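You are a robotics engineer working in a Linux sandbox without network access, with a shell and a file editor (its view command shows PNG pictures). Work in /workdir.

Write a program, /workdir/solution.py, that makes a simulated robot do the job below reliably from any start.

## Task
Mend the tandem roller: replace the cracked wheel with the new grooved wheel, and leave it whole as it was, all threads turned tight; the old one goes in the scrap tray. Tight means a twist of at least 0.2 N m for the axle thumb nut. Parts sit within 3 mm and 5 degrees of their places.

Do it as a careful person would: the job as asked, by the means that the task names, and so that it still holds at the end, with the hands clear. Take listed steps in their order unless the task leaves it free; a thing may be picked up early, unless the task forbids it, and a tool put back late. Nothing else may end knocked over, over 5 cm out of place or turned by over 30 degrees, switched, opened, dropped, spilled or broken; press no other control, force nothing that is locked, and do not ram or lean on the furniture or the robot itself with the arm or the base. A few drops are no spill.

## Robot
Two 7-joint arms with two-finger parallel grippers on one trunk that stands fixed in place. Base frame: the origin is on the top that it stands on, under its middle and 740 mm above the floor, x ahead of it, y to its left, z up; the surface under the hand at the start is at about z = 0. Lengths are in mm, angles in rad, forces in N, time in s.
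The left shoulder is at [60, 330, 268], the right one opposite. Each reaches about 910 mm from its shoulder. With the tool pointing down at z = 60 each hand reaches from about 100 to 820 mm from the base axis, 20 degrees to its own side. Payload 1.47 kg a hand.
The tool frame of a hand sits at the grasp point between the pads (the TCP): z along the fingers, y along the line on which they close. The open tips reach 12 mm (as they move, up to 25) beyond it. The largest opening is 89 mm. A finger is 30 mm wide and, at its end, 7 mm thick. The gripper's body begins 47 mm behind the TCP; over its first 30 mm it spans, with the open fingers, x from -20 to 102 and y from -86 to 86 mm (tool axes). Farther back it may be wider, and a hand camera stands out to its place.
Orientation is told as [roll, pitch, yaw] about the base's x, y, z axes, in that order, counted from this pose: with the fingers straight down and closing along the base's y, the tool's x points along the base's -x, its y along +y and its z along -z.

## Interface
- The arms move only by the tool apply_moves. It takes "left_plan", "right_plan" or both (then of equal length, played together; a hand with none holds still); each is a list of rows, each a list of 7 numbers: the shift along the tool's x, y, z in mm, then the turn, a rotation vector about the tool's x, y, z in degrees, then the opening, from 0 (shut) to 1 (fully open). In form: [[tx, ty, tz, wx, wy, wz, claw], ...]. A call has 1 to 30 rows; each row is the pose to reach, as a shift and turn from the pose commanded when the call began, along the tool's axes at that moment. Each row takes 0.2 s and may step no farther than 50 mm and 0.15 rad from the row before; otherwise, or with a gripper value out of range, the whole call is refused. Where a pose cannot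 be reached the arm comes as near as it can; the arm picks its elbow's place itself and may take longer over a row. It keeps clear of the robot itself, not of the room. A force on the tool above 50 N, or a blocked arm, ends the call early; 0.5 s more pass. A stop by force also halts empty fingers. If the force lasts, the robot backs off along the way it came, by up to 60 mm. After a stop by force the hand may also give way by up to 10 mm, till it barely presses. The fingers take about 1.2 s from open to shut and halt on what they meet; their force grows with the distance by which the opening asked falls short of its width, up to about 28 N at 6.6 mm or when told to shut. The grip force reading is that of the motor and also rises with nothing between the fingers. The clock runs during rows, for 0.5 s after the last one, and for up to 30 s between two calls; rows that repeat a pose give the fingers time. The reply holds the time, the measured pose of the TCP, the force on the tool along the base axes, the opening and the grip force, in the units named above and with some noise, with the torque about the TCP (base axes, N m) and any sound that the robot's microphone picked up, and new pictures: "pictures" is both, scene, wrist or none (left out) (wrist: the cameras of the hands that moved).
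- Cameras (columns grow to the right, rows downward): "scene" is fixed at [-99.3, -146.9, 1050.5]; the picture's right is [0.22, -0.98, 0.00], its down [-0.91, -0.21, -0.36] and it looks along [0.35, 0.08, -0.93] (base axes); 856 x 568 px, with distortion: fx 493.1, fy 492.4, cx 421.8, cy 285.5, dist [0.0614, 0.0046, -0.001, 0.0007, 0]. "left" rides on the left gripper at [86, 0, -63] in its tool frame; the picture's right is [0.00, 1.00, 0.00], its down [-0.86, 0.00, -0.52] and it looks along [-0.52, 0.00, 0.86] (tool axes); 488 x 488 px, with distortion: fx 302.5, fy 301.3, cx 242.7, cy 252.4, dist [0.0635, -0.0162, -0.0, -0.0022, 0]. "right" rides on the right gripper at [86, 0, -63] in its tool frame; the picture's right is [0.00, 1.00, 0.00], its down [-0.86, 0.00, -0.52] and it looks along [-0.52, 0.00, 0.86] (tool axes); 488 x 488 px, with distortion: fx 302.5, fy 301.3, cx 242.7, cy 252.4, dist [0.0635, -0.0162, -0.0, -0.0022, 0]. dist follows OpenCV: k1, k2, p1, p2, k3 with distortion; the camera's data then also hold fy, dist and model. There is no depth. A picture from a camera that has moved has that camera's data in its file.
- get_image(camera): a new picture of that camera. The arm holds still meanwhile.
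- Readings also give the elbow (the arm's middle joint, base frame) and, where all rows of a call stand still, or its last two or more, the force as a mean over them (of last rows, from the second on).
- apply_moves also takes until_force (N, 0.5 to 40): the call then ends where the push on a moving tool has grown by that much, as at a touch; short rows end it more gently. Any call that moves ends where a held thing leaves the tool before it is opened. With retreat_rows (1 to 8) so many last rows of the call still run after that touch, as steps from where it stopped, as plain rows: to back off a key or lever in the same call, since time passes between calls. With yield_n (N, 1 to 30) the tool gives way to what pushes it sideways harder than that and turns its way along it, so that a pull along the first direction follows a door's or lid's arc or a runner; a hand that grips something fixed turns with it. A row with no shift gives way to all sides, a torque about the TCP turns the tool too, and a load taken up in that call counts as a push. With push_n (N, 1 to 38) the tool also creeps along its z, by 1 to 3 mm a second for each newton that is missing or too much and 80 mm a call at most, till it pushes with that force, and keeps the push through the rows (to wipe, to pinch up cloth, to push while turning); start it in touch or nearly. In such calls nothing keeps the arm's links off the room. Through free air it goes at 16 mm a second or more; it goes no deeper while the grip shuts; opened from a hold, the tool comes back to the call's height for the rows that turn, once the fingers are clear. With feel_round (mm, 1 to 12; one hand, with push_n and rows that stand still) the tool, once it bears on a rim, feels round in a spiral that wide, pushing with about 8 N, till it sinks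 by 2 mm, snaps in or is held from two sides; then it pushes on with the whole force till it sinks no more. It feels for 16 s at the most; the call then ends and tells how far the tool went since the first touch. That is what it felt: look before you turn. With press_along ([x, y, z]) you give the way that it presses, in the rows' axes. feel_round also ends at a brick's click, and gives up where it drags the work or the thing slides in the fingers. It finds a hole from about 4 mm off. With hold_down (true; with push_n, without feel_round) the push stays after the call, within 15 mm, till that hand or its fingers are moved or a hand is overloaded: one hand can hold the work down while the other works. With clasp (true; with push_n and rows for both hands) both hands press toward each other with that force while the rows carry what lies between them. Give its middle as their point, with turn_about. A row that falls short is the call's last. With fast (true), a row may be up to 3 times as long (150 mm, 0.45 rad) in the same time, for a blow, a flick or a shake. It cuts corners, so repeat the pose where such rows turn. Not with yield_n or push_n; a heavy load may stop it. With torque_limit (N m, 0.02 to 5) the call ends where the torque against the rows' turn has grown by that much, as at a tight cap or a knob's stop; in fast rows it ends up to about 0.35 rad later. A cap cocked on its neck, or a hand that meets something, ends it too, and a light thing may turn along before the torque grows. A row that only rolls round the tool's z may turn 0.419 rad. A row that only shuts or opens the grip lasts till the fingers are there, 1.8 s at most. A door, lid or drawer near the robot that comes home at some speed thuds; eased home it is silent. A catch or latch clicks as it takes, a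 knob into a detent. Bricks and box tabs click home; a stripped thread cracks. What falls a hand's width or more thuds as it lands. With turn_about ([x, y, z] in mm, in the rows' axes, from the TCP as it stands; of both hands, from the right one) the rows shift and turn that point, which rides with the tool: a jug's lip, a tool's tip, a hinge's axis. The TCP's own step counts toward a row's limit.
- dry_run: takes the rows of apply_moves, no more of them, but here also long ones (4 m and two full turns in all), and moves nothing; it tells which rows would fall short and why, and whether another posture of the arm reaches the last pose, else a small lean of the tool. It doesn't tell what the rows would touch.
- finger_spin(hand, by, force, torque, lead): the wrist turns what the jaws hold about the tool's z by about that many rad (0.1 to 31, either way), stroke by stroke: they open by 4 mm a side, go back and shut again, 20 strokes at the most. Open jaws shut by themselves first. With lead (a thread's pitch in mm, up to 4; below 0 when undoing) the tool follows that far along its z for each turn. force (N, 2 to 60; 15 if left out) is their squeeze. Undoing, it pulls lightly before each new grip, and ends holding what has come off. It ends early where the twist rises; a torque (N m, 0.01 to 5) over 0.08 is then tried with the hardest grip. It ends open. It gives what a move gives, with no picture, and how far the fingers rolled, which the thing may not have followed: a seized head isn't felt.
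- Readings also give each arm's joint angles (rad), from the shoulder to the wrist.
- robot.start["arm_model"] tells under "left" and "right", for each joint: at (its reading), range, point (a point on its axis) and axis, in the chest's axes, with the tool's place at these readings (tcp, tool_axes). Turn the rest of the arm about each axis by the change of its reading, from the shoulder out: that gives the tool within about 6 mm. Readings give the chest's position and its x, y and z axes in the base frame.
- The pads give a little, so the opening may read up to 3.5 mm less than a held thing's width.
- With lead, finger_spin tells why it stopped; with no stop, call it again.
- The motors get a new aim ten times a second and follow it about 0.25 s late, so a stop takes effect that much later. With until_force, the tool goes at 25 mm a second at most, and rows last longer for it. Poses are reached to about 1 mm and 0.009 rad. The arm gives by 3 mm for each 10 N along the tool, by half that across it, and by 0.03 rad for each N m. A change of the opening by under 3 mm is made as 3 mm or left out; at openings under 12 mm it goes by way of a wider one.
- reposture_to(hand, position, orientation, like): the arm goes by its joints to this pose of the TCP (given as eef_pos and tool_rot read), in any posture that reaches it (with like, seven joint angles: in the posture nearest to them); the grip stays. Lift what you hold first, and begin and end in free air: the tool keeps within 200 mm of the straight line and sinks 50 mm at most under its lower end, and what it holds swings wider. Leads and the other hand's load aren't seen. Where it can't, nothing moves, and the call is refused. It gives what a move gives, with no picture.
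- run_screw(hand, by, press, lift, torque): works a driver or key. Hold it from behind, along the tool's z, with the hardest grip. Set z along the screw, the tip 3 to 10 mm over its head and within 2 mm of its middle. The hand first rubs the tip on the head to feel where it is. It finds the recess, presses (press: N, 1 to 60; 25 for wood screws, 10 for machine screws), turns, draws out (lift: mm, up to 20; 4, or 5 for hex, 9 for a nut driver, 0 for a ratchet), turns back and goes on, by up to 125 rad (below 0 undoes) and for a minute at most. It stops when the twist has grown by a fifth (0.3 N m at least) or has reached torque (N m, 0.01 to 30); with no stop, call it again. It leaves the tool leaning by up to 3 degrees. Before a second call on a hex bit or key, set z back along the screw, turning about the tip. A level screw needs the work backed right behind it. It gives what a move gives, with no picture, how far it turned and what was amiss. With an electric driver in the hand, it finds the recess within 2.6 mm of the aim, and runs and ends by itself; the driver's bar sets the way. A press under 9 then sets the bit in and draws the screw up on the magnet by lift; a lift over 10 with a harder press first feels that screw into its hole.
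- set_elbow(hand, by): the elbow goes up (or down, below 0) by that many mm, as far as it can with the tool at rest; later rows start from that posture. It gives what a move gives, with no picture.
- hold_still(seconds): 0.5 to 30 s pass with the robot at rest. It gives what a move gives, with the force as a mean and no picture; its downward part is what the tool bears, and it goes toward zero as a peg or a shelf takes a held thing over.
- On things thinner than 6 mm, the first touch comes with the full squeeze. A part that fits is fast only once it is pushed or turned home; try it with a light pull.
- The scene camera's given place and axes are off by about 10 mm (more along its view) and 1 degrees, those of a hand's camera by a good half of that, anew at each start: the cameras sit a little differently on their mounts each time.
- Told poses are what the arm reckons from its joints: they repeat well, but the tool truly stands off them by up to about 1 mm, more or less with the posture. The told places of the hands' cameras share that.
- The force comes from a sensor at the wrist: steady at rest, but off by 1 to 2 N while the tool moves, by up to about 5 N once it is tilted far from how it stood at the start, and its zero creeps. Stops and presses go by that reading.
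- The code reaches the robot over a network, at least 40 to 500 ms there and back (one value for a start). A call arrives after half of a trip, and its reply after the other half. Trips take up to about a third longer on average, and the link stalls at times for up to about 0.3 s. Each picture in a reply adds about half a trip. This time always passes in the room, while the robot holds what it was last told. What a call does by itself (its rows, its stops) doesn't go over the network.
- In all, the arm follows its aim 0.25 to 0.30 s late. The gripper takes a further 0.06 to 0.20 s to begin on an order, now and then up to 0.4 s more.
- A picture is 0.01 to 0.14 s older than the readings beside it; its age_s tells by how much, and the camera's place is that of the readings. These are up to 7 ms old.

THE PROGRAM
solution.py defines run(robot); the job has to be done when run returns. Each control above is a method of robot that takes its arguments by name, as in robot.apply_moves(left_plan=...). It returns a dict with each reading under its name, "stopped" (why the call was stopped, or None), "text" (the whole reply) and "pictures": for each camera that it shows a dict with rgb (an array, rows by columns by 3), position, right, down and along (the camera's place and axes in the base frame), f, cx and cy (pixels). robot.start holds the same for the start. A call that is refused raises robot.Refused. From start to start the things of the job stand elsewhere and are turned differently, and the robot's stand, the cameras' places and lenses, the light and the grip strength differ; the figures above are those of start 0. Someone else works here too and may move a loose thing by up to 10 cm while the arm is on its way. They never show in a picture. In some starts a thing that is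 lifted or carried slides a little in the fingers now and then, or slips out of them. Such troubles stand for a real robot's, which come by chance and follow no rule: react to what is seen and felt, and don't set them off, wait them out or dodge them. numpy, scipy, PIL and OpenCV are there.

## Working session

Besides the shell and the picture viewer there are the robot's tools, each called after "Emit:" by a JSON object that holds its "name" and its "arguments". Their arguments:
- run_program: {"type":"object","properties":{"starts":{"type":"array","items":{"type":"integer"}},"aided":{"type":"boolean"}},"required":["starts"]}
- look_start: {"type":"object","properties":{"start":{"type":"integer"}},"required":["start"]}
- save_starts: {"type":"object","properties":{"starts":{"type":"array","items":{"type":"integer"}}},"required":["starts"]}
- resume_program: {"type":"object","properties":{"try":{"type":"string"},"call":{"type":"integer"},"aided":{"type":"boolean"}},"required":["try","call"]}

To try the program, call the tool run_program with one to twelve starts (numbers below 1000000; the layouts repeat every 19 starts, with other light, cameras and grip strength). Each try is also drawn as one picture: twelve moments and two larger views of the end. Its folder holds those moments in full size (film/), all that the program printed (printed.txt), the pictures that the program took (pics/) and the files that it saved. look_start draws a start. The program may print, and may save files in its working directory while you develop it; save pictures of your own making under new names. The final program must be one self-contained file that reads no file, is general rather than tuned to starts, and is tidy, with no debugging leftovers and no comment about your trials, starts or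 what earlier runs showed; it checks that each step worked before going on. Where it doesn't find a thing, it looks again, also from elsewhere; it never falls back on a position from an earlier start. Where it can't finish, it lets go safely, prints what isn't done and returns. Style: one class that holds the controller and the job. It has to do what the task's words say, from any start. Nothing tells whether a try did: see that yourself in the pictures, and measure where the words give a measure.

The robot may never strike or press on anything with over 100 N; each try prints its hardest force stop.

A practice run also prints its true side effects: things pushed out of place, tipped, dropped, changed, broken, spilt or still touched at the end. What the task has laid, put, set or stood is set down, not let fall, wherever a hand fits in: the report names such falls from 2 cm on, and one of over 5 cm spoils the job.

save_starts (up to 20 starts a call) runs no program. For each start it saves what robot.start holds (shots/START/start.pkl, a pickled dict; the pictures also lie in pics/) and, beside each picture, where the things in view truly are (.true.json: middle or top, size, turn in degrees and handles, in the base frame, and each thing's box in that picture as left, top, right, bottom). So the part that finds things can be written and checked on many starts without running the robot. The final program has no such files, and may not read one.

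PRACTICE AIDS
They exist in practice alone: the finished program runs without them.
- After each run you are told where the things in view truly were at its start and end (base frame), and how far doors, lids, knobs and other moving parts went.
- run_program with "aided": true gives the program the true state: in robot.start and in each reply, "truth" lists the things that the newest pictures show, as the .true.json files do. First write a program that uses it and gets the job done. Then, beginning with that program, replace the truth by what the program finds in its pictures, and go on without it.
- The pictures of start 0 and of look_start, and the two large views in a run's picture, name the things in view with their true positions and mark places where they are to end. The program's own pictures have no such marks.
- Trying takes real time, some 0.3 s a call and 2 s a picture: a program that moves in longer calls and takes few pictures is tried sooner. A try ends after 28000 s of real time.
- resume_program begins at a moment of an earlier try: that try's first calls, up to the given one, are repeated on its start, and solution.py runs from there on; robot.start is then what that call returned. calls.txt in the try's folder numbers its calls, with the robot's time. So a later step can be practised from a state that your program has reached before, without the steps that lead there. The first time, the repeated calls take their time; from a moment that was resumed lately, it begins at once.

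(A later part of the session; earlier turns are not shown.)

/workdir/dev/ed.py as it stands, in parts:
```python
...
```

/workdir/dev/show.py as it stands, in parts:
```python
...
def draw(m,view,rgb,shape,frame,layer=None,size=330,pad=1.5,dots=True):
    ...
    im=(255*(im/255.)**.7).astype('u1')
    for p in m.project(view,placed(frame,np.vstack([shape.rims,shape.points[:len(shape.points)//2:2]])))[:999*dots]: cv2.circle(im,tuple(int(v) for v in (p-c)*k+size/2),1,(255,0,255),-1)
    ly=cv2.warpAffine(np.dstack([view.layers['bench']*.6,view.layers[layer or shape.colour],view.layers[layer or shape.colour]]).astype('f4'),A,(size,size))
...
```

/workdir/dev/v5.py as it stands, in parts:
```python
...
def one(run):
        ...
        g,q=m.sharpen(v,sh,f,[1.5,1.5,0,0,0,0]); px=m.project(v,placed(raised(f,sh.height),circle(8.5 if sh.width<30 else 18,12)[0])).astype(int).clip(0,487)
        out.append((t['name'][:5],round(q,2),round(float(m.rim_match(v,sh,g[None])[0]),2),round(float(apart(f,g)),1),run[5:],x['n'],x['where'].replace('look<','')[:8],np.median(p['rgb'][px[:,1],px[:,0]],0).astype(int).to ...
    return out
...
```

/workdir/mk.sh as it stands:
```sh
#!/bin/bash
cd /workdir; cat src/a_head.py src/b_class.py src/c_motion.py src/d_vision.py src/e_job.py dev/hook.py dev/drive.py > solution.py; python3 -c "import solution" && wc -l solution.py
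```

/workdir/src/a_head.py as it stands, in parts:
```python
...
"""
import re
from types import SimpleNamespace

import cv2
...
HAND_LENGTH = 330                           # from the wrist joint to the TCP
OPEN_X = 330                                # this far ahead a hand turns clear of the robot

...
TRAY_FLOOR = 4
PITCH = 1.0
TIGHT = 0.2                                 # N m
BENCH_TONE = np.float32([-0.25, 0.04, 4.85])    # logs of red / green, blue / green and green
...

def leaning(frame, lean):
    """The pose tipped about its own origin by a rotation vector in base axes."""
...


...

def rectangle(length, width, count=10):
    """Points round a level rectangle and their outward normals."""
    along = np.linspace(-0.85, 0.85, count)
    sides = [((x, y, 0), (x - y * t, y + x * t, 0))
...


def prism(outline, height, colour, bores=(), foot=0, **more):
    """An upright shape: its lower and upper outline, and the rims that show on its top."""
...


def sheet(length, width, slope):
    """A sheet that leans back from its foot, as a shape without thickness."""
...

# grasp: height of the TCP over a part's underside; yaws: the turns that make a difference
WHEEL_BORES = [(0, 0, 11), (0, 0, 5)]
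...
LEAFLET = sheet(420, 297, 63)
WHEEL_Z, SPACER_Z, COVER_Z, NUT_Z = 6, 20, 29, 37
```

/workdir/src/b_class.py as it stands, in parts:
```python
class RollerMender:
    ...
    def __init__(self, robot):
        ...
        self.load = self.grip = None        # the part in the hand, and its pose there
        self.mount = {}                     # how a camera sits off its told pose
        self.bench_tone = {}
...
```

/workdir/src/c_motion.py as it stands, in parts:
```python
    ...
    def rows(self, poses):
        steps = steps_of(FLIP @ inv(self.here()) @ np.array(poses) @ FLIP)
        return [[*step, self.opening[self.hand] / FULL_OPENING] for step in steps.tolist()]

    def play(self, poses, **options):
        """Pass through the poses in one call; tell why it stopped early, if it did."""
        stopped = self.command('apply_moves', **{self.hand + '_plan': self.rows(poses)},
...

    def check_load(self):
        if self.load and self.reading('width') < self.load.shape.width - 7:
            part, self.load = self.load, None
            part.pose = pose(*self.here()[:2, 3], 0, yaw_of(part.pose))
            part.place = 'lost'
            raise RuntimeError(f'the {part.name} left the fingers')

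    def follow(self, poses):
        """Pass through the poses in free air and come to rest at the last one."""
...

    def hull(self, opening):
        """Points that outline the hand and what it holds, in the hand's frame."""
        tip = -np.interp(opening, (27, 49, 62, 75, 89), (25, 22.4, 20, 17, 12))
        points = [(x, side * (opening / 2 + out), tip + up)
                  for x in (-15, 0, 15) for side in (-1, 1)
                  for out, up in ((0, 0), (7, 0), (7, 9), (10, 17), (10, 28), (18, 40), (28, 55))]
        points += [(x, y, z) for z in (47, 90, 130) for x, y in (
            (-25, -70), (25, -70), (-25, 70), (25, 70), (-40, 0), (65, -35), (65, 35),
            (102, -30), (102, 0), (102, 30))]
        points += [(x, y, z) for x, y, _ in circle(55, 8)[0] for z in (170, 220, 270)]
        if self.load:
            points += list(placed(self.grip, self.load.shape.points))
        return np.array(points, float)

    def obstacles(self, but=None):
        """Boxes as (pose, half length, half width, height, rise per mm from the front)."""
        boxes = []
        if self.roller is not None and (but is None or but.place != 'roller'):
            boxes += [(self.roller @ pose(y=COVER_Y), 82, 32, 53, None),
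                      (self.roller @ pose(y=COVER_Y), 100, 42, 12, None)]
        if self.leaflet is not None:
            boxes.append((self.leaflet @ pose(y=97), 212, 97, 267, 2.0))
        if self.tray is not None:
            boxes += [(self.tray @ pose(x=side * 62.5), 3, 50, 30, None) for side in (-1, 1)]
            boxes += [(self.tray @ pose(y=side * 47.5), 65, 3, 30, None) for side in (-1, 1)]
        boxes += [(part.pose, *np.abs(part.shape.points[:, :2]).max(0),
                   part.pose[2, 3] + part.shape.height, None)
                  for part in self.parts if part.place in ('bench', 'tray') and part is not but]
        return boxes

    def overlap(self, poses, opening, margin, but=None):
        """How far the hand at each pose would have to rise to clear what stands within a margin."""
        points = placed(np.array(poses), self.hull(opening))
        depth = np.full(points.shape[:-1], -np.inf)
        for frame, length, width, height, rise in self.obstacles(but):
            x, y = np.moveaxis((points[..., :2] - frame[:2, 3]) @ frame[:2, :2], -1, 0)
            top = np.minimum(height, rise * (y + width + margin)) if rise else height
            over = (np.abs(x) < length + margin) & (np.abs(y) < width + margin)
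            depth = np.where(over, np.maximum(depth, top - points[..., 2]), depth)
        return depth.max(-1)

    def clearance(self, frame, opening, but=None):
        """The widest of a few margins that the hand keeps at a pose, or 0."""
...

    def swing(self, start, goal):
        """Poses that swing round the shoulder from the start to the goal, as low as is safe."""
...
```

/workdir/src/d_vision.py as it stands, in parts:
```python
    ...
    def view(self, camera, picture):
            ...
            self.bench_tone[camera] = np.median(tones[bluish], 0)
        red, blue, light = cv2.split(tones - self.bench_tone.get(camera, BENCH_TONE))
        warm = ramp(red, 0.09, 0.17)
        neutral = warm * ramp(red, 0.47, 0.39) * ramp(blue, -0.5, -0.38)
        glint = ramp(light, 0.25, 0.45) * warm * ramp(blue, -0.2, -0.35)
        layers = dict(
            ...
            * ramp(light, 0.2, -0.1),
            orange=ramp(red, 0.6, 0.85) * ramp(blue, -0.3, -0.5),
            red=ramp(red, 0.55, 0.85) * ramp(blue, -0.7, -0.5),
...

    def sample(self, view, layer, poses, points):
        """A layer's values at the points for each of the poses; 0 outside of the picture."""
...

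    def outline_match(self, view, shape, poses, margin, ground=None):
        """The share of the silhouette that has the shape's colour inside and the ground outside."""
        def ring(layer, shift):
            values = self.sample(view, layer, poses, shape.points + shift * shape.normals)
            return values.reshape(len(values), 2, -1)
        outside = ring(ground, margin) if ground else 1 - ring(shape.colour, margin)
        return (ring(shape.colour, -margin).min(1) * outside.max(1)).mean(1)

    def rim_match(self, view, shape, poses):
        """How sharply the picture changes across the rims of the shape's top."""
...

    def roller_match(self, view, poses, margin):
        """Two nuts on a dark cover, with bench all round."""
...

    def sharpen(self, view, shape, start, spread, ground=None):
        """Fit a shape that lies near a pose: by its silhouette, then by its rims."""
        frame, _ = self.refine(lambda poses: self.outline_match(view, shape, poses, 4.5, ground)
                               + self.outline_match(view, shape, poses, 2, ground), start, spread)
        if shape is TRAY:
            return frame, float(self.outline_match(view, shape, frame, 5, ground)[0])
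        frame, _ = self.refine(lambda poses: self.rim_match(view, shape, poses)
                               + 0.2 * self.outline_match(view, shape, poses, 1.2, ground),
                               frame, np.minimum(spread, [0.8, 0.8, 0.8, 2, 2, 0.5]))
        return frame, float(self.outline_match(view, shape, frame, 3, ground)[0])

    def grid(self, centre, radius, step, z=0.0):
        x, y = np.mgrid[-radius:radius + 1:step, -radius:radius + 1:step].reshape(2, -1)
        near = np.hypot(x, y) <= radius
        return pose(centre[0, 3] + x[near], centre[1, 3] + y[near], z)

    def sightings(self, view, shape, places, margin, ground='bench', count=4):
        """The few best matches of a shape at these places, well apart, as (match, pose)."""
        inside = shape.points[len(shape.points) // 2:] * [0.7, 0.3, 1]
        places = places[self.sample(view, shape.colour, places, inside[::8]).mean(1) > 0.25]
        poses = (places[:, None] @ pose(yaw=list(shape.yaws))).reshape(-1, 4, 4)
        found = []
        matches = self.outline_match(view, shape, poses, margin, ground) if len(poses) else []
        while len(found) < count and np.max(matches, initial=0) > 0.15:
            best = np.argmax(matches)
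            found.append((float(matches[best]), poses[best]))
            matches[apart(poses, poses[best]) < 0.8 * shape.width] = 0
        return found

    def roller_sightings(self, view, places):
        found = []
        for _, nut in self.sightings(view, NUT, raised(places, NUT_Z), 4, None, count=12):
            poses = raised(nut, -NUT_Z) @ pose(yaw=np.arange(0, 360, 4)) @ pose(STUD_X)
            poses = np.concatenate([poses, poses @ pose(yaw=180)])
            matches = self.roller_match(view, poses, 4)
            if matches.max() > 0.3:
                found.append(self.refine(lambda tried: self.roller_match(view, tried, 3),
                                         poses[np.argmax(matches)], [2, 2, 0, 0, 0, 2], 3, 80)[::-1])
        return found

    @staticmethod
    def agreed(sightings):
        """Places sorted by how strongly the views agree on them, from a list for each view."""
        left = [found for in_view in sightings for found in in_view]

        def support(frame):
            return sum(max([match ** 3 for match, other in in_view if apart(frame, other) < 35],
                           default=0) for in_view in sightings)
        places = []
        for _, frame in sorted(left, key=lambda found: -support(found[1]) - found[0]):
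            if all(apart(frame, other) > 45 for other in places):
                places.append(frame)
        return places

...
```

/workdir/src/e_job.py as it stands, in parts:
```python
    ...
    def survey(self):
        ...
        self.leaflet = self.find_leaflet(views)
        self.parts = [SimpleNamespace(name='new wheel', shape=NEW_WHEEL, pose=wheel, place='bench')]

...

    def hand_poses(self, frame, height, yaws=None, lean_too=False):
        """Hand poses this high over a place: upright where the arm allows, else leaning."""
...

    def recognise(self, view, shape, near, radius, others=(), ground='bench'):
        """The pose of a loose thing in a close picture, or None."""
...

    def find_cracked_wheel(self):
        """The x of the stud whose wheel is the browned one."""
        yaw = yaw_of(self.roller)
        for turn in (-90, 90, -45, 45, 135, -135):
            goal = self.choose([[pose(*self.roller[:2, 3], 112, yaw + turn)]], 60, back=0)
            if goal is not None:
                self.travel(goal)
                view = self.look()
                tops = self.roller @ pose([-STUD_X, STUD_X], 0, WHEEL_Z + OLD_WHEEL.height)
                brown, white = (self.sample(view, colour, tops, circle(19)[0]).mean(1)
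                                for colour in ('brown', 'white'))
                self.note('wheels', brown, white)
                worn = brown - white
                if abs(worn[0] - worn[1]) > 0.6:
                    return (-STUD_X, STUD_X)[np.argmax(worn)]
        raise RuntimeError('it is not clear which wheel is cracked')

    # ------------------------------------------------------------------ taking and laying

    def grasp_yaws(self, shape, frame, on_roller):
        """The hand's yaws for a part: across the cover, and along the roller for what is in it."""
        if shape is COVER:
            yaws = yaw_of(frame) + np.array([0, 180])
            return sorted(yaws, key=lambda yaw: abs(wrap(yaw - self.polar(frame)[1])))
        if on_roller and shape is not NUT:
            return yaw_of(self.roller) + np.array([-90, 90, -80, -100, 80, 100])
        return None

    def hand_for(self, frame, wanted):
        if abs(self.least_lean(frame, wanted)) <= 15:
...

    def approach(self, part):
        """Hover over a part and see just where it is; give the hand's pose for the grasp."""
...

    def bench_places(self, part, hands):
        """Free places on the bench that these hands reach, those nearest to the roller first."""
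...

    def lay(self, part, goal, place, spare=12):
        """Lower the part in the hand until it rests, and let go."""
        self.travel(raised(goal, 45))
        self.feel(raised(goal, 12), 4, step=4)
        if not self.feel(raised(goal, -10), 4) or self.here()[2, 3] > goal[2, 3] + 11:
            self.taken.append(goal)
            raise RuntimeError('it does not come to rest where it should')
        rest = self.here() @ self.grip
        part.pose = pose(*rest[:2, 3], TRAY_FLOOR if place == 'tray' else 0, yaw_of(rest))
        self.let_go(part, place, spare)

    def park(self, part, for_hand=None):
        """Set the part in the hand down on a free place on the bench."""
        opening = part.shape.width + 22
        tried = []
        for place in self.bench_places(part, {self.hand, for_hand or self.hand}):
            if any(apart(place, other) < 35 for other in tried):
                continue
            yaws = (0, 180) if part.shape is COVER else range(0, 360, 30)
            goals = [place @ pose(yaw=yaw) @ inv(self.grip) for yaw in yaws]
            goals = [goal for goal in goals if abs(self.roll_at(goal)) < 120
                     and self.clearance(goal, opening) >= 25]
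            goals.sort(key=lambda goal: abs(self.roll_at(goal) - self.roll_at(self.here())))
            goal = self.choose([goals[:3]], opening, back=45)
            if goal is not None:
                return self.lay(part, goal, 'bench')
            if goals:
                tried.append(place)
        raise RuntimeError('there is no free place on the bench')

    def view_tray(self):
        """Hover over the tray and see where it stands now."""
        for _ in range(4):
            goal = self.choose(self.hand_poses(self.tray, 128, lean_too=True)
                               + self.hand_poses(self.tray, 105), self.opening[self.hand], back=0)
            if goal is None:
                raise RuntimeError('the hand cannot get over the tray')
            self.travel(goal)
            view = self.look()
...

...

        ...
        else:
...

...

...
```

View /workdir/v/a.png

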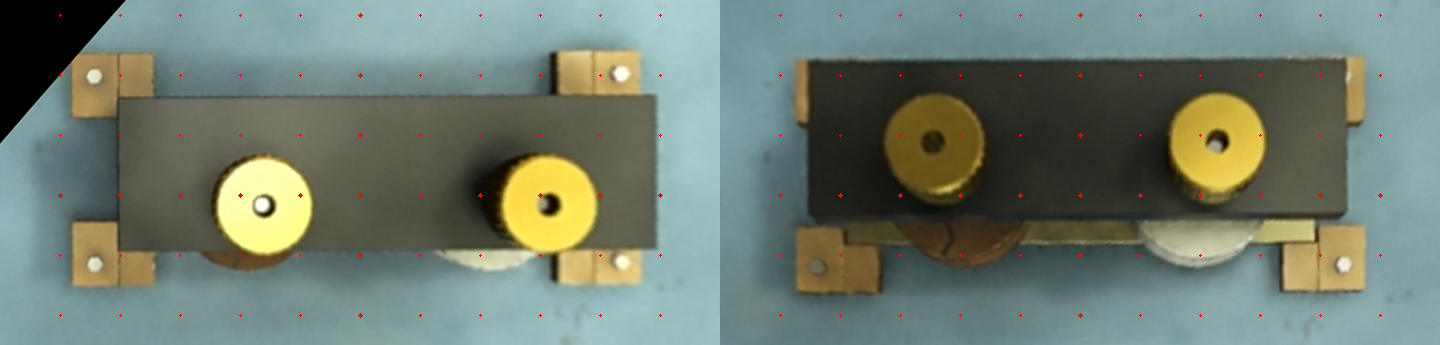

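```bash
cd /workdir && cp -r src /tmp/src_016 && python3 - <<'E'
import sys; sys.path.insert(0,'dev')
from ed import *
# ---------------- head
between('a_head.py','def prism(','def sheet(','''def prism(outline, height, colour, bores=(), foot=0, underside=None, **more):
    """An upright shape: its lower and upper outline, its body and the rims on its two faces."""
    points, normals = outline
    up = np.array([0, 0, height])
    rims = [outline] + [ring(radius, x, y) for x, y, radius in bores]
    lower, upper = (np.hstack(face) for face in (underside or rims, rims))
    return SimpleNamespace(points=np.vstack([points + [0, 0, foot], points + up]),
                           normals=np.vstack([normals, normals]),
                           body=np.vstack([lower[0], points + up]),
                           top=(upper[0] + up, upper[1]), underside=lower,
                           height=height, width=2 * points[:, 1].max(), colour=colour, **more)


''')
sub('a_head.py','def rectangle(','''def ring(radius, x=0.0, y=0.0, z=0.0):
    points, normals = circle(radius, 24)
    return points + [x, y, z], normals


def rectangle(''')
between('a_head.py','# grasp: height','TRAY = ','''# grasp: height of the TCP over a part's underside; band: the heights that the pads can hold;
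# yaws: the turns that make a difference
WHEEL_BORES = [(0, 0, 11), (0, 0, 5)]
NUT = prism(circle(13.5), 16, 'brass', [(0, 0, 3)], foot=10, grasp=27.5, band=(6.5, 15.5), yaws=[0],
            underside=[ring(13.5, z=6.5), ring(7), ring(3.3)])
SPACER = prism(circle(11), 9, 'orange', [(0, 0, 5.2)], grasp=26.5, band=(0, 9), yaws=[0])
NEW_WHEEL = prism(circle(24), 14, 'white', WHEEL_BORES, grasp=24.5, band=(0, 14), yaws=[0])
OLD_WHEEL = prism(circle(24), 14, 'brown', WHEEL_BORES, grasp=24.5, band=(0, 14), yaws=[0])
COVER = prism(rectangle(160, 46), 8.5, 'dark', [(x, -COVER_Y, 3.3) for x in (-STUD_X, STUD_X)],
              grasp=24.2, band=(0, 8.5), yaws=range(0, 180, 6))
''')
sub('a_head.py','along = np.linspace(-0.85, 0.85, count)','along = np.linspace(-0.9, 0.9, count)')
sub('a_head.py','''WHEEL_Z, SPACER_Z, COVER_Z, NUT_Z = 6, 20, 29, 37
''','''WHEEL_Z, SPACER_Z, COVER_Z, NUT_Z = 6, 20, 29, 37

# Solids as x, y, half length, half width, height, corner radius and steepness from the front
CARRIAGE_SOLIDS = [(0, COVER_Y, 80, 23, WHEEL_Z, 0, 99), (0, 29, 80, 2, COVER_Z, 0, 99),
                   *[(x, 0, 4, 4, STUD_TOP, 4, 99) for x in (-STUD_X, STUD_X)],
                   *[(x, y, 15, 11.5, 13, 0, 99) for x in (-80.5, 80.5) for y in (-20, 37)]]
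TRAY_SOLIDS = [(0, 0, 65, 50, TRAY_FLOOR - 2, 0, 99),
               *[(x, 0, 3, 50, 30, 0, 99) for x in (-62.5, 62.5)],
               *[(0, y, 65, 3, 30, 0, 99) for y in (-47.5, 47.5)]]
LEAFLET_SOLIDS = [(0, 97, 212, 97, 267, 0, 2)]
''')
sub('a_head.py','''OPEN_X = 330 ''','''PITCH_RANGE = (-28, 65)                     # how far a hand near the bench tips its camera up
OPEN_X = 330 ''')
sub('a_head.py','PITCH = 1.0\n','LEAD = 1.0                                  # of the threads, for each turn\n')
sub('a_head.py','def leaning(','''def tilt_of(frame):
    return np.degrees(np.arccos(np.clip(frame[..., 2, 2], -1, 1)))


def pitched(angle):
    """A hand's own turn that tips its camera up."""
    return motion([0, 0, 0, 0, -angle, 0])


def levelling(up):
    """The pitch that turns a direction in the hand's frame straight up."""
    return wrap(np.degrees(np.arctan2(up[..., 0], up[..., 2])) - 45) + 45


def tip_depth(opening):
    """How far the fingers reach beyond the TCP."""
    return np.interp(opening, (27, 49, 62, 75, 89), (25, 22.4, 20, 17, 12))


def leaning(''')
s=open('src/e_job.py').read().replace('PITCH *','LEAD *').replace('/ PITCH','/ LEAD'); open('src/e_job.py','w').write(s)
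# ---------------- motion
m='c_motion.py'
sub(m,'''        steps = steps_of(FLIP @ inv(self.here()) @ np.array(poses) @ FLIP)
''','''        steps = steps_of(FLIP @ inv(self.here()) @ np.array(poses) @ FLIP)
        for last, turn in zip(steps[:, 3:], steps[1:, 3:]):
            if norm(turn - last) > 180:         # count on past half a turn
                turn *= 1 - 360 / norm(turn)
''')
between(m,'    def check_load','    def follow','''    def check_load(self):
        if self.load and self.reading('width') < 0.6 * self.grip_width:
            part, self.load = self.load, None
            part.pose, part.place = self.here() @ self.grip, 'lost'
            raise RuntimeError('it left the fingers')

''')
between(m,'    def hull(','    def clearance','''    def hull(self, opening):
        """Points that outline the hand and what it holds, in the hand's frame."""
        points = [(x, side * (opening / 2 + out), up - tip_depth(opening))
                  for x in range(-15, 16, 5) for side in (-1, 1) for out, up in (
                      (0, 0), (3.5, 0), (7, 0), (7, 9), (10, 17), (10, 28), (18, 40), (28, 55))]
        points += [(x, y, z) for z in (47, 90, 130) for x, y in (
            (-25, -70), (25, -70), (-25, 70), (25, 70), (-35, 0), (65, -35), (65, 35),
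            (102, -30), (102, 0), (102, 30))]
        for radius, z in ((55, 170), (55, 220), (80, 270), (115, HAND_LENGTH)):
            points += list(circle(radius, 8)[0] + [0, 0, z])
        if self.load:
            points += list(placed(self.grip, self.load.shape.body[::2]))
        return np.array(points, float)

    def solids(self, but=None):
        """What stands about, as pairs of a frame and the solids in it."""
        fixed = [(self.leaflet, LEAFLET_SOLIDS), (self.tray, TRAY_SOLIDS)]
        places = ['bench', 'tray']
        if but is None or but.place != 'roller':
            fixed.append((self.roller, CARRIAGE_SOLIDS))
            places.append('roller')
        for part in self.parts:
            if part.place in places and part is not but:
                length, width = np.abs(part.shape.points[:, :2]).max(0)
                fixed.append((part.pose, [(0, 0, length, width, part.pose[2, 3] + part.shape.height,
                                           0 if part.shape is COVER else width, 99)]))
        return [(frame, solids) for frame, solids in fixed if frame is not None]

    def depth_in(self, points, margin, but=None):
        """How far each point would have to rise to clear what stands within a margin of it."""
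        depth = np.full(points.shape[:-1], -np.inf)
        for frame, solids in self.solids(but):
            x, y = np.moveaxis((points[..., :2] - frame[:2, 3]) @ frame[:2, :2], -1, 0)
            for at_x, at_y, length, width, height, corner, steepness in solids:
                off = np.hypot(np.maximum(np.abs(x - at_x) - length + corner, 0),
                               np.maximum(np.abs(y - at_y) - width + corner, 0)) - corner
                top = np.minimum(height, steepness * (y - at_y + width + margin))
                depth = np.where(off < margin, np.maximum(depth, top - points[..., 2]), depth)
        return depth

    def overlap(self, poses, opening, margin, but=None):
        """How far the hand at each pose would have to rise to keep a margin from everything."""
        return self.depth_in(placed(np.array(poses), self.hull(opening)), margin, but).max(-1)

''')
between(m,'    def clearance','    def swing','''    def clearance(self, poses, opening, but=None):
        """The widest of a few margins that the hand keeps at each pose, or 0."""
        return np.max([margin * (self.overlap(poses, opening, margin, but) <= 0)
                       for margin in (25, 14, 8, 4, 1)], 0)

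''')
sub('b_class.py',"        self.mount = {}","        self.grip_width = 0\n        self.mount = {}")
# ---------------- vision
v='d_vision.py'
sub(v,'''        red, blue, light = cv2.split(tones - self''','''        glare = ramp(logs[..., :2].min(-1), np.log(240), np.log(254)) * ramp(blue, -0.04, -0.1)
        red, blue, light = cv2.split(tones - self''')
sub(v,"glint = ramp(light, 0.25, 0.45) * warm * ramp(blue, -0.2, -0.35)","glint = np.maximum(glare, ramp(light, 0.25, 0.45) * warm * ramp(blue, -0.2, -0.35))")
sub(v,"orange=ramp(red, 0.6, 0.85) * ramp(blue, -0.3, -0.5)","orange=ramp(red, 0.5, 0.72) * ramp(blue, -0.25, -0.42)")
between(v,'    def sample(','    def outline_match','''    @staticmethod
    def read(layer, pixels):
        """A layer's values at rows of pixels; 0 outside of the picture."""
        pixels = pixels.astype(np.float32)
        return np.concatenate([cv2.remap(layer, pixels[first:first + 30000], None, cv2.INTER_LINEAR)
                               for first in range(0, len(pixels), 30000)])

    def sample(self, view, layer, poses, points):
        """A layer's values at the points for each of the poses."""
        return self.read(view.layers[layer],
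                         self.project(view, placed(poses.reshape(-1, 4, 4), points)))

''')
s=open('src/'+v).read().replace('def ring(layer','def values_at(layer').replace('ring(ground','values_at(ground').replace('ring(shape.colour','values_at(shape.colour'); open('src/'+v,'w').write(s)
between(v,'    def rim_match','    def roller_match','''    def rim_match(self, view, face, poses):
        """How sharply the picture changes across the rims of a face."""
        inner, outer = (self.sample(view, 'logs', poses, face[0] + shift * face[1])
                        for shift in (-0.5, 0.5))
        change = norm(inner - outer, axis=-1)
        return (change / (change + 0.6)).mean(1)

    def body_match(self, view, shape, poses, margin):
        """How well the silhouette of a shape stands out, whichever way up it lies."""
        pixels = self.project(view, placed(poses, shape.body[::2]))
        farthest = (pixels @ circle(1, 16)[0][:, :2].T).argmax(1)
        corners = np.take_along_axis(pixels, farthest[..., None], 1)
        sides = np.roll(corners, -1, 1) - corners
        lengths = norm(sides, axis=-1) + 1e-6
        scale = view.focal[0] / norm(poses[:, :3, 3] - view.told[:3, 3], axis=1)
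        outward = sides[..., ::-1] * [1, -1] * (margin * scale[:, None] / lengths)[..., None]
        layer = view.layers[shape.colour] + 0.5 * (1 - view.layers['bench'])
        steps = [self.read(layer, corners + share * sides - outward)
                 - self.read(layer, corners + share * sides + outward) for share in (0.17, 0.5, 0.83)]
        return (np.mean(steps, 0) * lengths).sum(1) / lengths.sum(1)

    def face_match(self, view, shape, poses):
        """How well the rims show on the face that is turned to the camera."""
        ray = view.told[:3, 3] - poses[:, :3, 3]
        facing = (ray * poses[:, :3, 2]).sum(1) / norm(ray, axis=1)
        return sum(ramp(side * facing, 0.1, 0.3) * (self.rim_match(view, face, poses) - 0.25)
                   for side, face in ((1, shape.top), (-1, shape.underside)))

''')
between(v,'    def sharpen','    def grid','''    def sharpen(self, view, shape, start, spread, ground=None):
        """Fit an upright shape that lies near a pose: by its silhouette, then by its rims."""
        def match(poses, margins, weight):
            return (sum(self.outline_match(view, shape, poses, margin, ground) for margin in margins)
                    + weight * self.rim_match(view, shape.top, poses))
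        frame, _ = self.refine(lambda poses: match(poses, (4.5, 2), 1.5), start, spread)
        frame, _ = self.refine(lambda poses: match(poses, (1.2,), 5), frame,
                               np.minimum(spread, [0.8, 0.8, 0.8, 2, 2, 0.5]))
        return frame, float(match(frame[None], (5 if shape is TRAY else 3,), 0)[0])

    def fit_any_way_up(self, views, shape, middles):
        """The best match of a shape with its middle near one of these places, and its pose."""
        to_foot = pose(z=-np.mean(shape.band))

        def coarse(poses, margin=4):
            return np.mean([self.body_match(view, shape, poses @ to_foot, margin) for view in views], 0)

        def fine(poses):
            sunk = np.maximum(-1 - placed(poses @ to_foot, shape.body[::4])[..., 2].min(1), 0)
            faces = np.mean([self.face_match(view, shape, poses @ to_foot) for view in views], 0)
            return (coarse(poses, 1.2) + coarse(poses, 3)) / 2 + 2 * faces - 0.1 * sunk
        if shape is COVER:
            few = pose(yaw=np.arange(0, 180, 12))
            many = [pose(yaw=yaw) @ motion([0, 0, 0, roll, pitch, 0]) for yaw in range(0, 360, 6)
                    for roll in (-30, 0, 30) for pitch in (-14, 0, 14)]
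        else:
            few = [pose(), *(pose(yaw=[0, 45, 90, 135]) @ pitched(90))]
            many = [pose(), pitched(180), *(pose(yaw=yaw) @ pitched(tilt) for yaw in range(0, 360, 20)
                                            for tilt in (20, 41, 65, 90, 120, 150))]
        poses = (middles[:, None] @ np.array(few)).reshape(-1, 4, 4)
        matches = np.concatenate([coarse(poses[first:first + 2000])
                                  for first in range(0, len(poses), 2000)])
        fits = []
        for _ in range(2):
            best = poses[np.argmax(matches)]
            matches[apart(poses, best) < 0.6 * shape.width] = -1
            best, _ = self.refine(coarse, best, [3, 3, 3, 8, 8, 3], 4, 100)
            turned = pose(*best[:3, 3]) @ np.array(many)
            values = fine(turned)
            for _ in range(5):
                start = turned[np.argmax(values)]
                values[norm(turned[:, :3, :3] - start[:3, :3], axis=(1, 2)) < 0.8] = -9
                fits.append(self.refine(fine, start, [1.5, 1.5, 1.5, 8, 8, 2], 6, 100))
        frame, _ = max(fits, key=lambda fit: fit[1])
        frame, match = self.refine(fine, frame, [0.7, 0.7, 0.7, 4, 4, 1])
        return match, frame @ to_foot

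''')
# ---------------- job
e='e_job.py'
between(e,'    def hand_poses','    def recognise','''    def facing_out(self, frame, yaws):
        """The yaws, those first that turn the camera away from the nearest part of the robot."""
        x, y = min((frame[:2, 3] - column for column in self.columns), key=norm)
        return sorted(yaws, key=lambda yaw: abs(wrap(yaw - np.degrees(np.arctan2(y, x)))))

    def hand_poses(self, frame, height, yaws=None, lean_too=False):
        """Hand poses this high over a place: upright where the arm allows, else leaning."""
        bearing = self.polar(frame)[1]
        least = self.least_lean(frame)
        groups = []
        if abs(least) < 3:
            any_yaw = bearing + np.arange(-135, 136, 15)
            groups.append(pose(*raised(frame, height)[:3, 3],
                               self.facing_out(frame, any_yaw if yaws is None else yaws)))
        if lean_too:
            side = 1 if self.polar(frame)[0] > np.mean(REACH) else -1
            for extra in (3, 7, 12, 18):
                upright = pose(*frame[:3, 3], self.facing_out(frame, [bearing] if yaws is None else yaws))
                groups.append([self.outward(place, least + side * extra) @ pose(z=height)
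                               for place in upright])
        return groups

    def choose(self, groups, opening, but=None, back=60, least_room=1):
        """The roomiest pose of the first group that has one which the arm can get down to."""
        for group in groups:
            rooms = self.clearance(group, opening, but)
            for index in np.argsort(-rooms, kind='stable'):
                goal = group[index]
                if rooms[index] >= least_room and self.route(
                        raised(goal, back), raised(goal, back / 2), goal):
                    return goal
        return None

''')
between(e,'    def recognise','    def find_cracked_wheel','''    def recognise(self, view, shape, near, radius, others=()):
        """The pose of a thing that lies flat on the bench, or None."""
        step = 8 if len(shape.yaws) > 1 else 4
        for _, frame in self.sightings(view, shape, self.grid(near, radius, step), step):
            if all(apart(frame, other) > 20 for other in (*others, self.roller @ pose(y=COVER_Y))):
                turn = 3 if len(shape.yaws) > 1 else 0
                frames = [frame, frame @ pose(yaw=180)] if shape is COVER else [frame]
                fits = [self.sharpen(view, shape, start, [4, 4, 0, 0, 0, turn], 'bench')
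                        for start in frames]
                frame, match = max(fits, key=lambda fit: self.rim_match(view, shape.top, fit[0])[0])
                self.note('recognise', shape.colour, frame, match)
                if match > 0.55:
                    return frame
        return None

    def views_round(self, near, height):
        """Pictures of a place from three sides, as far as the arm allows."""
        self.opening[self.hand] = FULL_OPENING
        radius, bearing = self.polar(near)
        spot = pose(*self.shoulder[self.hand], 0, bearing) @ pose(np.clip(radius, 230, 660))
        way = 1 if self.roll_at(self.here()) > 0 else -1
        views = []
        for rolls in ((115, 75), (0, 30, -30), (-115, -75)):
            places = [pose(*spot[:2, 3], height + up, bearing + way * roll) @ pose(back)
                      for up, back in ((0, 0), (0, -45), (130, 0)) for roll in rolls]
            goal = self.choose([[place] for place in places], FULL_OPENING, back=0, least_room=14)
            if goal is not None:
                self.travel(goal)
                views.append(self.look())
        return views

    def likes_of(self, part):
        """Where the other parts of the same shape are."""
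        return [other.pose for other in self.parts if other.shape is part.shape and other is not part]

    def spot(self, views, part, near, radius):
        """The pose of a part that shows in these pictures, whichever way up, or None."""
        shape = part.shape
        step = 7 if shape.width > 40 else 4
        middles = (self.grid(near, radius, step)[:, None] @ pose(z=np.arange(5, 58, step)))
        middles = middles.reshape(-1, 4, 4)
        for other in self.likes_of(part):
            middles = middles[norm(middles[:, :3, 3] - raised(other, shape.height / 2)[:3, 3], axis=1)
                              > 0.5 * shape.width + 2]
        patch = circle(0.3 * shape.width, 6)[0] * [1, 0.6, 0]
        tint = sum(self.sample(view, shape.colour, middles, patch).mean(1) for view in views)
        middles = middles[tint > max(0.45 * len(views), 0.9)]
        if len(views) < 2 or not len(middles):
            return None
        match, frame = self.fit_any_way_up(views, shape, self.random.permutation(middles)[:4000])
        self.note('spot', shape.colour, frame, match, len(middles))
        return frame if match > 0.55 else None

    def locate(self, part):
        """Look for a lost part from ever higher up, then from close by; note how it lies."""
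        near, frame = part.pose, None
        for height in (135, 250, 420):
            frame = self.spot(self.views_round(near, height), part, near, 1.2 * height)
            if frame is not None and (height > 135 or apart(frame, near) > 55):
                frame = self.spot(self.views_round(frame, 135), part, frame, 45)
            if frame is not None:
                break
        else:
            raise RuntimeError('it is nowhere to be seen')
        shape = part.shape
        if shape is not NUT and tilt_of(frame) > 90:
            frame = frame @ pose(z=shape.height) @ pitched(180)
        x, y, z = (inv(self.tray) @ frame @ pose(z=shape.height / 2))[:3, 3]
        askew = abs(wrap(yaw_of(frame) - yaw_of(part.seat))) if shape is COVER else 0
        part.pose, part.place = frame, 'astray'
        if shape is OLD_WHEEL and abs(x) < 55 and abs(y) < 40 and z < 31:
            part.place = 'tray'
        elif apart(frame, part.seat) < 3.5 and max(tilt_of(frame), 3 * askew) < 15:
            part.pose = raised(part.seat, max(frame[2, 3] - part.seat[2, 3], 0))
            part.place = 'roller'
        elif tilt_of(frame) < 9 and frame[2, 3] < 2.5:
            part.pose = pose(*frame[:2, 3], 0, yaw_of(frame))
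        self.note('located', part.place, part.pose)

''')
between(e,'    def find_cracked_wheel','                view = self.look()','''    def find_cracked_wheel(self):
        """The x of the stud whose wheel is the browned one."""
        yaws = yaw_of(self.roller) + np.array([-90, 90, -45, 45, 135, -135])
        for yaw in self.facing_out(self.roller, yaws):
            goal = self.choose([[pose(*self.roller[:2, 3], 112, yaw)]], 60, back=0)
            if goal is not None:
                self.travel(goal)
''')
between(e,'    def grasp_yaws','    def hand_for','''    def grasp_yaws(self, shape, frame, on_roller):
        """The hand's yaws for a part: across the cover, and along the roller for what is in it."""
        if shape is COVER:
            return yaw_of(frame) + np.array([0, 180])
        if on_roller and shape is not NUT:
            return yaw_of(self.roller) + np.array([-90, 90])
        return None

''')
between(e,'    def approach','    def bench_places','''    def square_grasp(self, part):
        """The hand's pose for taking a part that lies level, or None; sets the opening."""
        shape, on_roller = part.shape, part.place == 'roller'
        groups = self.hand_poses(part.pose, shape.grasp,
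                                 self.grasp_yaws(shape, part.pose, on_roller), not on_roller)
        for spare in (13,) if on_roller else (28, 12):
            self.opening[self.hand] = shape.width + spare
            goal = self.choose(groups, shape.width + spare, part, least_room=1 if on_roller else 4)
            if goal is not None:
                return goal
        return None

    def odd_grasp(self, part):
        """The hand's pose for a part that lies tilted or hemmed in, or None; sets the opening."""
        shape, axis = part.shape, part.pose[:3, 2]
        band = placed(part.pose, np.outer(shape.band, [0, 0, 1]))
        body = placed(part.pose, shape.body)
        heading = np.degrees(np.arctan2(axis[1], axis[0]))
        yaws = heading + np.arange(0, 360, 15)
        if shape is COVER:
            yaws = yaw_of(part.pose) + np.array([0, 180])
        options = []
        for tip in {0, min(20, tilt_of(part.pose)), min(40, tilt_of(part.pose))}:
            for yaw in yaws:
                toward = yaw if axis[2] < -0.98 else heading
                turned = pose(*band.mean(0), toward) @ pitched(-tip) @ pose(yaw=yaw - toward)
                up = axis @ turned[:3, :3]
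                left_over = abs(levelling(up) - np.clip(levelling(up), *PITCH_RANGE))
                cost = np.degrees(np.arcsin(min(abs(up[1]), 1))) + 0.3 * left_over + 0.1 * tip
                width = np.ptp(body @ turned[:3, 1])
                for spare, margin, penalty in ((14, 4, 0), (7, 1.5, 8)):
                    shifts = np.array([3, -3, 9, -9] + [25, -25, 45, -45] * (shape is COVER))
                    goals = turned @ pose(shifts, 0, tip_depth(width) - 5)
                    points = placed(goals, np.vstack([self.hull(width), self.hull(width + spare)]))
                    rise = np.maximum(self.depth_in(points, margin, part), -points[..., 2]).max(1)
                    for shift, goal, by in zip(shifts, goals, np.maximum(rise + 1.5, 0)):
                        goal = raised(goal, by)
                        held = placed(inv(goal), band)[:, 2].max() + tip_depth(width)
                        if held > 2.5 and width + spare < FULL_OPENING:
                            options.append((cost + penalty + 0.3 * abs(shift - 3) + 0.5 * by,
                                            goal, width + spare))
        failed = []
        for _, goal, opening in sorted(options, key=lambda option: option[0]):
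            if not any(np.allclose(goal[:3, :3], other[:3, :3]) for other in failed):
                self.opening[self.hand] = opening
                if self.route(raised(goal, 60), raised(goal, 30), goal):
                    self.note('odd', goal, opening, _)
                    return goal
                failed.append(goal)
        return None

    def approach(self, part):
        """Hover over a part and see just where it is; give the hand's pose for the grasp."""
        shape = part.shape
        for _ in range(4):
            level = part.place == 'roller' or part.pose[2, 3] == 0
            goal = self.square_grasp(part) if level else None
            if goal is None and part.place != 'roller':
                part.place, goal = 'astray', self.odd_grasp(part)
            if goal is None:
                raise RuntimeError('the hand cannot get at it')
            self.travel(raised(goal, 60))
            if part.place == 'astray':
                return goal
            view, expected = self.look(), part.pose
            if part.place == 'roller':
                turn = 0.5 if shape is COVER else 0
                seen, match = self.sharpen(view, shape, expected, [1, 1, 0, 0, 0, turn])
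                self.note('on roller', shape.colour, seen, match)
                if match < 0.4 or apart(seen, expected) > 4:
                    return goal
            else:
                seen = self.recognise(view, shape, expected, 130, self.likes_of(part))
                if seen is None:
                    break
            turn = wrap(yaw_of(seen) - yaw_of(expected)) if shape is COVER else 0
            part.pose = pose(*seen[:2, 3], expected[2, 3], yaw_of(expected) + turn)
            if apart(part.pose, expected) < 15 and abs(turn) < 8:
                return part.pose @ inv(expected) @ goal
        part.place = 'lost'
        raise RuntimeError('it is not where it was')

    def close_on(self, part):
        self.jaws(0)
        self.grip_width = self.reading('width')
        least, most = (8, 80) if part.place == 'astray' else part.shape.width + np.array([-4.5, 4.5])
        if not least < self.grip_width < most:
            part.place = 'lost'
            raise RuntimeError('the fingers did not close on it')

    def take(self, part):
        """Pick a part up from where it is; a nut on its stud is undone first."""
        goal = self.approach(part)
        self.settle(raised(goal, 50 if part.place == 'astray' else part.shape.height + 8))
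        if self.feel(goal, 6, step=4):
            part.place = 'lost'
            raise RuntimeError('the fingers met something on the way down')
        self.settle(goal)
        if part.shape is NUT and part.place == 'roller':
            self.undo(part)
        else:
            self.close_on(part)
        self.load, self.grip = part, inv(self.here()) @ part.pose
        if part.shape is not COVER:
            self.grip[:3, :3] = pitched(-levelling(self.grip[:3, 2]))[:3, :3]
        self.grip[1, 3] = 0
        rise = max(STUD_TOP + 8 - part.pose[2, 3], 5) if part.place == 'roller' else 20
        self.sure = part.place != 'astray' or part.pose[2, 3] == 0
        part.place = 'hand'
        self.note('hold', part)
        start = self.here()
        if self.feel(raised(start, rise), 9, step=3):
            self.feel(start, 5)
            self.let_go(part, 'lost')
            raise RuntimeError('it does not lift freely')

    def let_go(self, part, place, spare=12):
        part.place, self.load = place, None
        self.jaws(min(max(self.grip_width, part.shape.width) + spare, FULL_OPENING))
        self.follow(self.line(raised(self.here(), 45)))

    def held_squarely(self):
        offset = self.grip[:3, 3] + [0, 0, self.load.shape.grasp]
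        return self.sure and tilt_of(self.grip) < 2.5 and norm(offset) < 3

''')
between(e,'    def lay(','    def view_tray','''    def lay(self, part, goal, place, spare=12):
        """Lower the part in the hand until it rests, and let go."""
        self.travel(raised(goal, 45))
        self.feel(raised(goal, 12), 4, step=4)
        rests = self.feel(raised(goal, -10), 4) and self.here()[2, 3] < goal[2, 3] + 11
        if self.sure and not rests:
            self.sure = False
            self.taken.append(goal)
            raise RuntimeError('it does not come to rest where it should')
        rest = self.here() @ self.grip
        part.pose = pose(*rest[:2, 3], TRAY_FLOOR if place == 'tray' else 0, yaw_of(rest))
        self.let_go(part, place if self.sure else 'lost', spare)

    def park(self, part, for_hand=None):
        """Set the part in the hand down on a free place on the bench, as level as may be."""
        opening = min(part.shape.width + 22, FULL_OPENING)
        level = pitched(np.clip(levelling(self.grip[:3, 2]), *PITCH_RANGE))
        level = pose(*-(level @ self.grip)[:2, 3]) @ level
        level = raised(level, -placed(level, self.hull(self.grip_width))[:, 2].min())
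        yaws = np.arange(0, 360, 180 if part.shape is COVER else 30)
        tried = []
        for place in self.bench_places(part, {self.hand, for_hand or self.hand}):
            if len(tried) > 40 or any(apart(place, other) < 35 for other in tried):
                continue
            goals = [goal for goal in place @ pose(yaw=yaws) @ level
                     if abs(self.roll_at(goal)) < 120 and self.wrist_is_free(goal)]
            if goals:
                goals = [goal for goal, depth in zip(goals, self.overlap(goals, opening, 25))
                         if depth <= 0]
            if goals:
                goals.sort(key=lambda goal: abs(self.roll_at(goal) - self.roll_at(self.here())))
                goal = self.choose([goals[:3]], opening, back=45)
                if goal is not None:
                    return self.lay(part, goal, 'bench')
                tried.append(place)
        raise RuntimeError('there is no free place on the bench')

    def wrist_is_free(self, goal):
        wrist = goal @ pose(z=HAND_LENGTH)
        return (self.polar(wrist)[0] < REACH[1]
                and min(norm(wrist[:2, 3] - column) for column in self.columns) > 210)

''')
between(e,'            farther = self.views_round','        raise RuntimeError(\'the tray is not found at rest','''            for height in (200, 380):
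                for view in self.views_round(self.tray, height) if seen is None else ():
                    seen = self.recognise(view, TRAY, self.tray, height) if seen is None else seen
            if seen is None:
                raise RuntimeError('the tray is nowhere to be seen')
            self.tray = seen
''')
sub(e,'''            wheel.place, wheel.pose[2, 3] = 'lost', 0
''','''            wheel.place = 'lost'
''')
sub(e,'''        seen, match = self.sharpen(self.look(), part.shape, expected, [2.5, 0.7, 0, 0, 0, 0])
        shift = (inv(self.here()) @ seen)[0, 3] - self.grip[0, 3]
        self.note('grip', shift, match)
        if abs(shift) > 2.4 or match < 0.45:
            self.park(part)
            raise RuntimeError('it slid in the fingers')
        self.grip[0, 3] += shift / 2
''','''        view = self.look()
        seen, _ = self.sharpen(view, part.shape, expected, [2.5, 0.7, 0, 0, 0, 0])
        shift = (inv(self.here()) @ seen)[0, 3] - self.grip[0, 3]
        match = self.rim_match(view, part.shape.top, seen)[0]
        self.note('grip', shift, match, _)
        if abs(shift) > 2.4 + part.doubts or match < 0.33 - 0.05 * part.doubts:
            part.doubts += 1
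            self.sure = False
            raise RuntimeError('it slid in the fingers')
        self.grip[0, 3] += shift / 2
''')
sub(e,'''            self.follow(self.line(raised(goal, over)))
            self.park(part)
''','''            self.follow(self.line(raised(goal, over)))
            self.sure = False
''')
between(e,'    def transfer','    def note','''    def step_with(self, part, deliver):
        """Do the next thing that brings a part on; tell whether it has arrived."""
        hand = self.main_hand
        if deliver == self.scrap and abs(self.least_lean(self.tray, hand)) > 30:
            hand = self.hand_for(self.tray, hand)
        if part.place == 'lost':
            self.locate(part)
        elif part.place == 'tray' or (part.place == 'bench' and deliver == self.park):
            return True
        elif self.load is None:
            self.use(hand if part.place == 'roller' else self.hand_for(part.pose, hand))
            self.take(part)
        elif self.hand == hand and self.held_squarely():
            deliver(part)
            return True
        else:
            self.park(part, hand)
        return False

    def transfer(self, part, deliver):
        """Bring a part from wherever it is to where it belongs, trying again after mishaps."""
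        troubles = []
        for _ in range(45):
            try:
                if self.step_with(part, deliver):
                    return
            except RuntimeError as trouble:
                self.note('TROUBLE', part.name, str(trouble))
                troubles.append(str(trouble))
                if troubles.count(str(trouble)) > 5:
                    break
                with suppress(RuntimeError):
                    self.back_off()
        raise RuntimeError(f'the {part.name}: {troubles[-1] if troubles else "it does not lie level"}')

    def add_part(self, name, shape, frame, place='roller'):
        self.parts.append(SimpleNamespace(name=name, shape=shape, pose=frame.copy(), place=place,
                                          seat=frame, doubts=0))
        return self.parts[-1]

    def mend(self):
        self.survey()
        self.measure_roller()
        new_wheel = self.parts[0]
        cover = self.add_part('cover', COVER, self.roller @ pose(0, COVER_Y, COVER_Z))
        nuts, spacers, wheels = (
            [self.add_part(name, shape, self.roller @ pose(x, 0, z)) for x in (-STUD_X, STUD_X)]
            for name, shape, z in (('thumb nut', NUT, NUT_Z), ('spacer', SPACER, SPACER_Z),
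                                   ('fitted wheel', NEW_WHEEL, WHEEL_Z)))
        for part in nuts + [cover]:
            self.transfer(part, self.park)
        stud = self.find_cracked_wheel()
        spacer, old_wheel = spacers[stud], wheels[stud]
        old_wheel.shape, new_wheel.seat = OLD_WHEEL, old_wheel.seat
        self.transfer(spacer, self.park)
        self.transfer(old_wheel, self.scrap)
        for part in [new_wheel, spacer, cover] + nuts:
            self.transfer(part, self.mount_part)
        self.travel(raised(self.here(), 60))

''')
sub(e,'return (-STUD_X, STUD_X)[np.argmax(worn)]','return np.argmax(worn)')
sub(e,'The x of the stud whose wheel is the browned one.','Which of the two wheels is the browned one.')
sub(e,"self.parts = [SimpleNamespace(name='new wheel', shape=NEW_WHEEL, pose=wheel, place='bench')]","self.add_part('new wheel', NEW_WHEEL, wheel, 'bench')")
sub('a_head.py','import re\n','import re\nfrom contextlib import suppress\n')
sub('b_class.py',"        self.grip_width = 0\n","        self.grip_width = 0\n        self.sure = True                    # whether that pose can be trusted\n")
E
sed -i 's/m.rim_match(v,sh,/m.rim_match(v,sh.top,/g' dev/v5.py dev/v3.py; sed -i 's/shape.rims/shape.top[0]/' dev/show.py; ./mk.sh; python3 dev/lint.py; python3 dev/v5.py
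```

```text
1407 solution.py
unused methods []
unused globals []
axle  105 match [0.5  0.7  0.98] rim [0.5  0.54 0.61] err [0.8 1.5 2.6] brightest [255, 255, 227]
     0.5 0.67 1.4 016_start7 510 see_grip [255, 254, 217] 190.0
     0.51 0.67 1.0 016_start7 591 see_grip [255, 255, 227] 192.0
     0.52 0.69 1.5 016_start7 564 see_grip [255, 255, 203] 182.0
     0.54 0.68 1.0 016_start7 456 see_grip [255, 255, 211] 175.0
carri 37 match [0.69 0.82 0.91] rim [0.38 0.44 0.51] err [1.  1.8 2.4] brightest [81, 79, 62]
     0.69 0.46 0.5 015_start9 351 see_grip [15, 15, 10] 133.0
     0.76 0.46 1.3 015_start10 458 see_grip [26, 26, 21] 124.0
     0.78 0.45 0.6 015_start9 206 note<lay [13, 13, 9] 132.0
     0.78 0.51 1.1 016_start5 310 note<lay [45, 48, 36] 134.0
crack 15 match [0.63 0.72 0.81] rim [0.23 0.24 0.29] err [1.  1.6 2.6] brightest [117, 84, 44]
     0.63 0.54 0.8 016_start14 265 note<lay [71, 57, 36] 151.0
     0.71 0.52 0.9 015_start9 261 note<lay [70, 51, 25] 129.0
     0.73 0.47 1.4 016_start7 281 note<lay [72, 53, 29] 168.0
     0.74 0.52 0.5 015_start10 284 note<lay [51, 37, 20] 117.0
groov 19 match [0.   0.   0.74] rim [0.13 0.13 0.44] err [1.1 1.7 2.4] brightest [207, 213, 173]
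     0.0 0.13 1.7 016_start16 504 see_grip [28, 29, 25] 150.0
     0.0 0.13 0.5 016_start16 532 see_grip [27, 29, 24] 146.0
     0.0 0.13 2.4 016_start16 562 see_grip [27, 29, 25] 146.0
     0.01 0.13 1.4 016_start16 592 see_grip [32, 33, 29] 156.0
space 34 match [0.   0.59 0.9 ] rim [0.2  0.42 0.49] err [1.  1.8 4. ] brightest [250, 134, 61]
     0.0 0.2 4.0 016_start16 478 see_grip [16, 17, 14] 149.0
     0.5 0.53 0.7 015_start9 229 note<lay [79, 47, 31] 113.0
     0.51 0.51 0.5 016_start12 246 note<lay [116, 70, 46] 158.0
     0.55 0.49 1.0 016_start14 239 note<lay [99, 58, 42] 129.0
```

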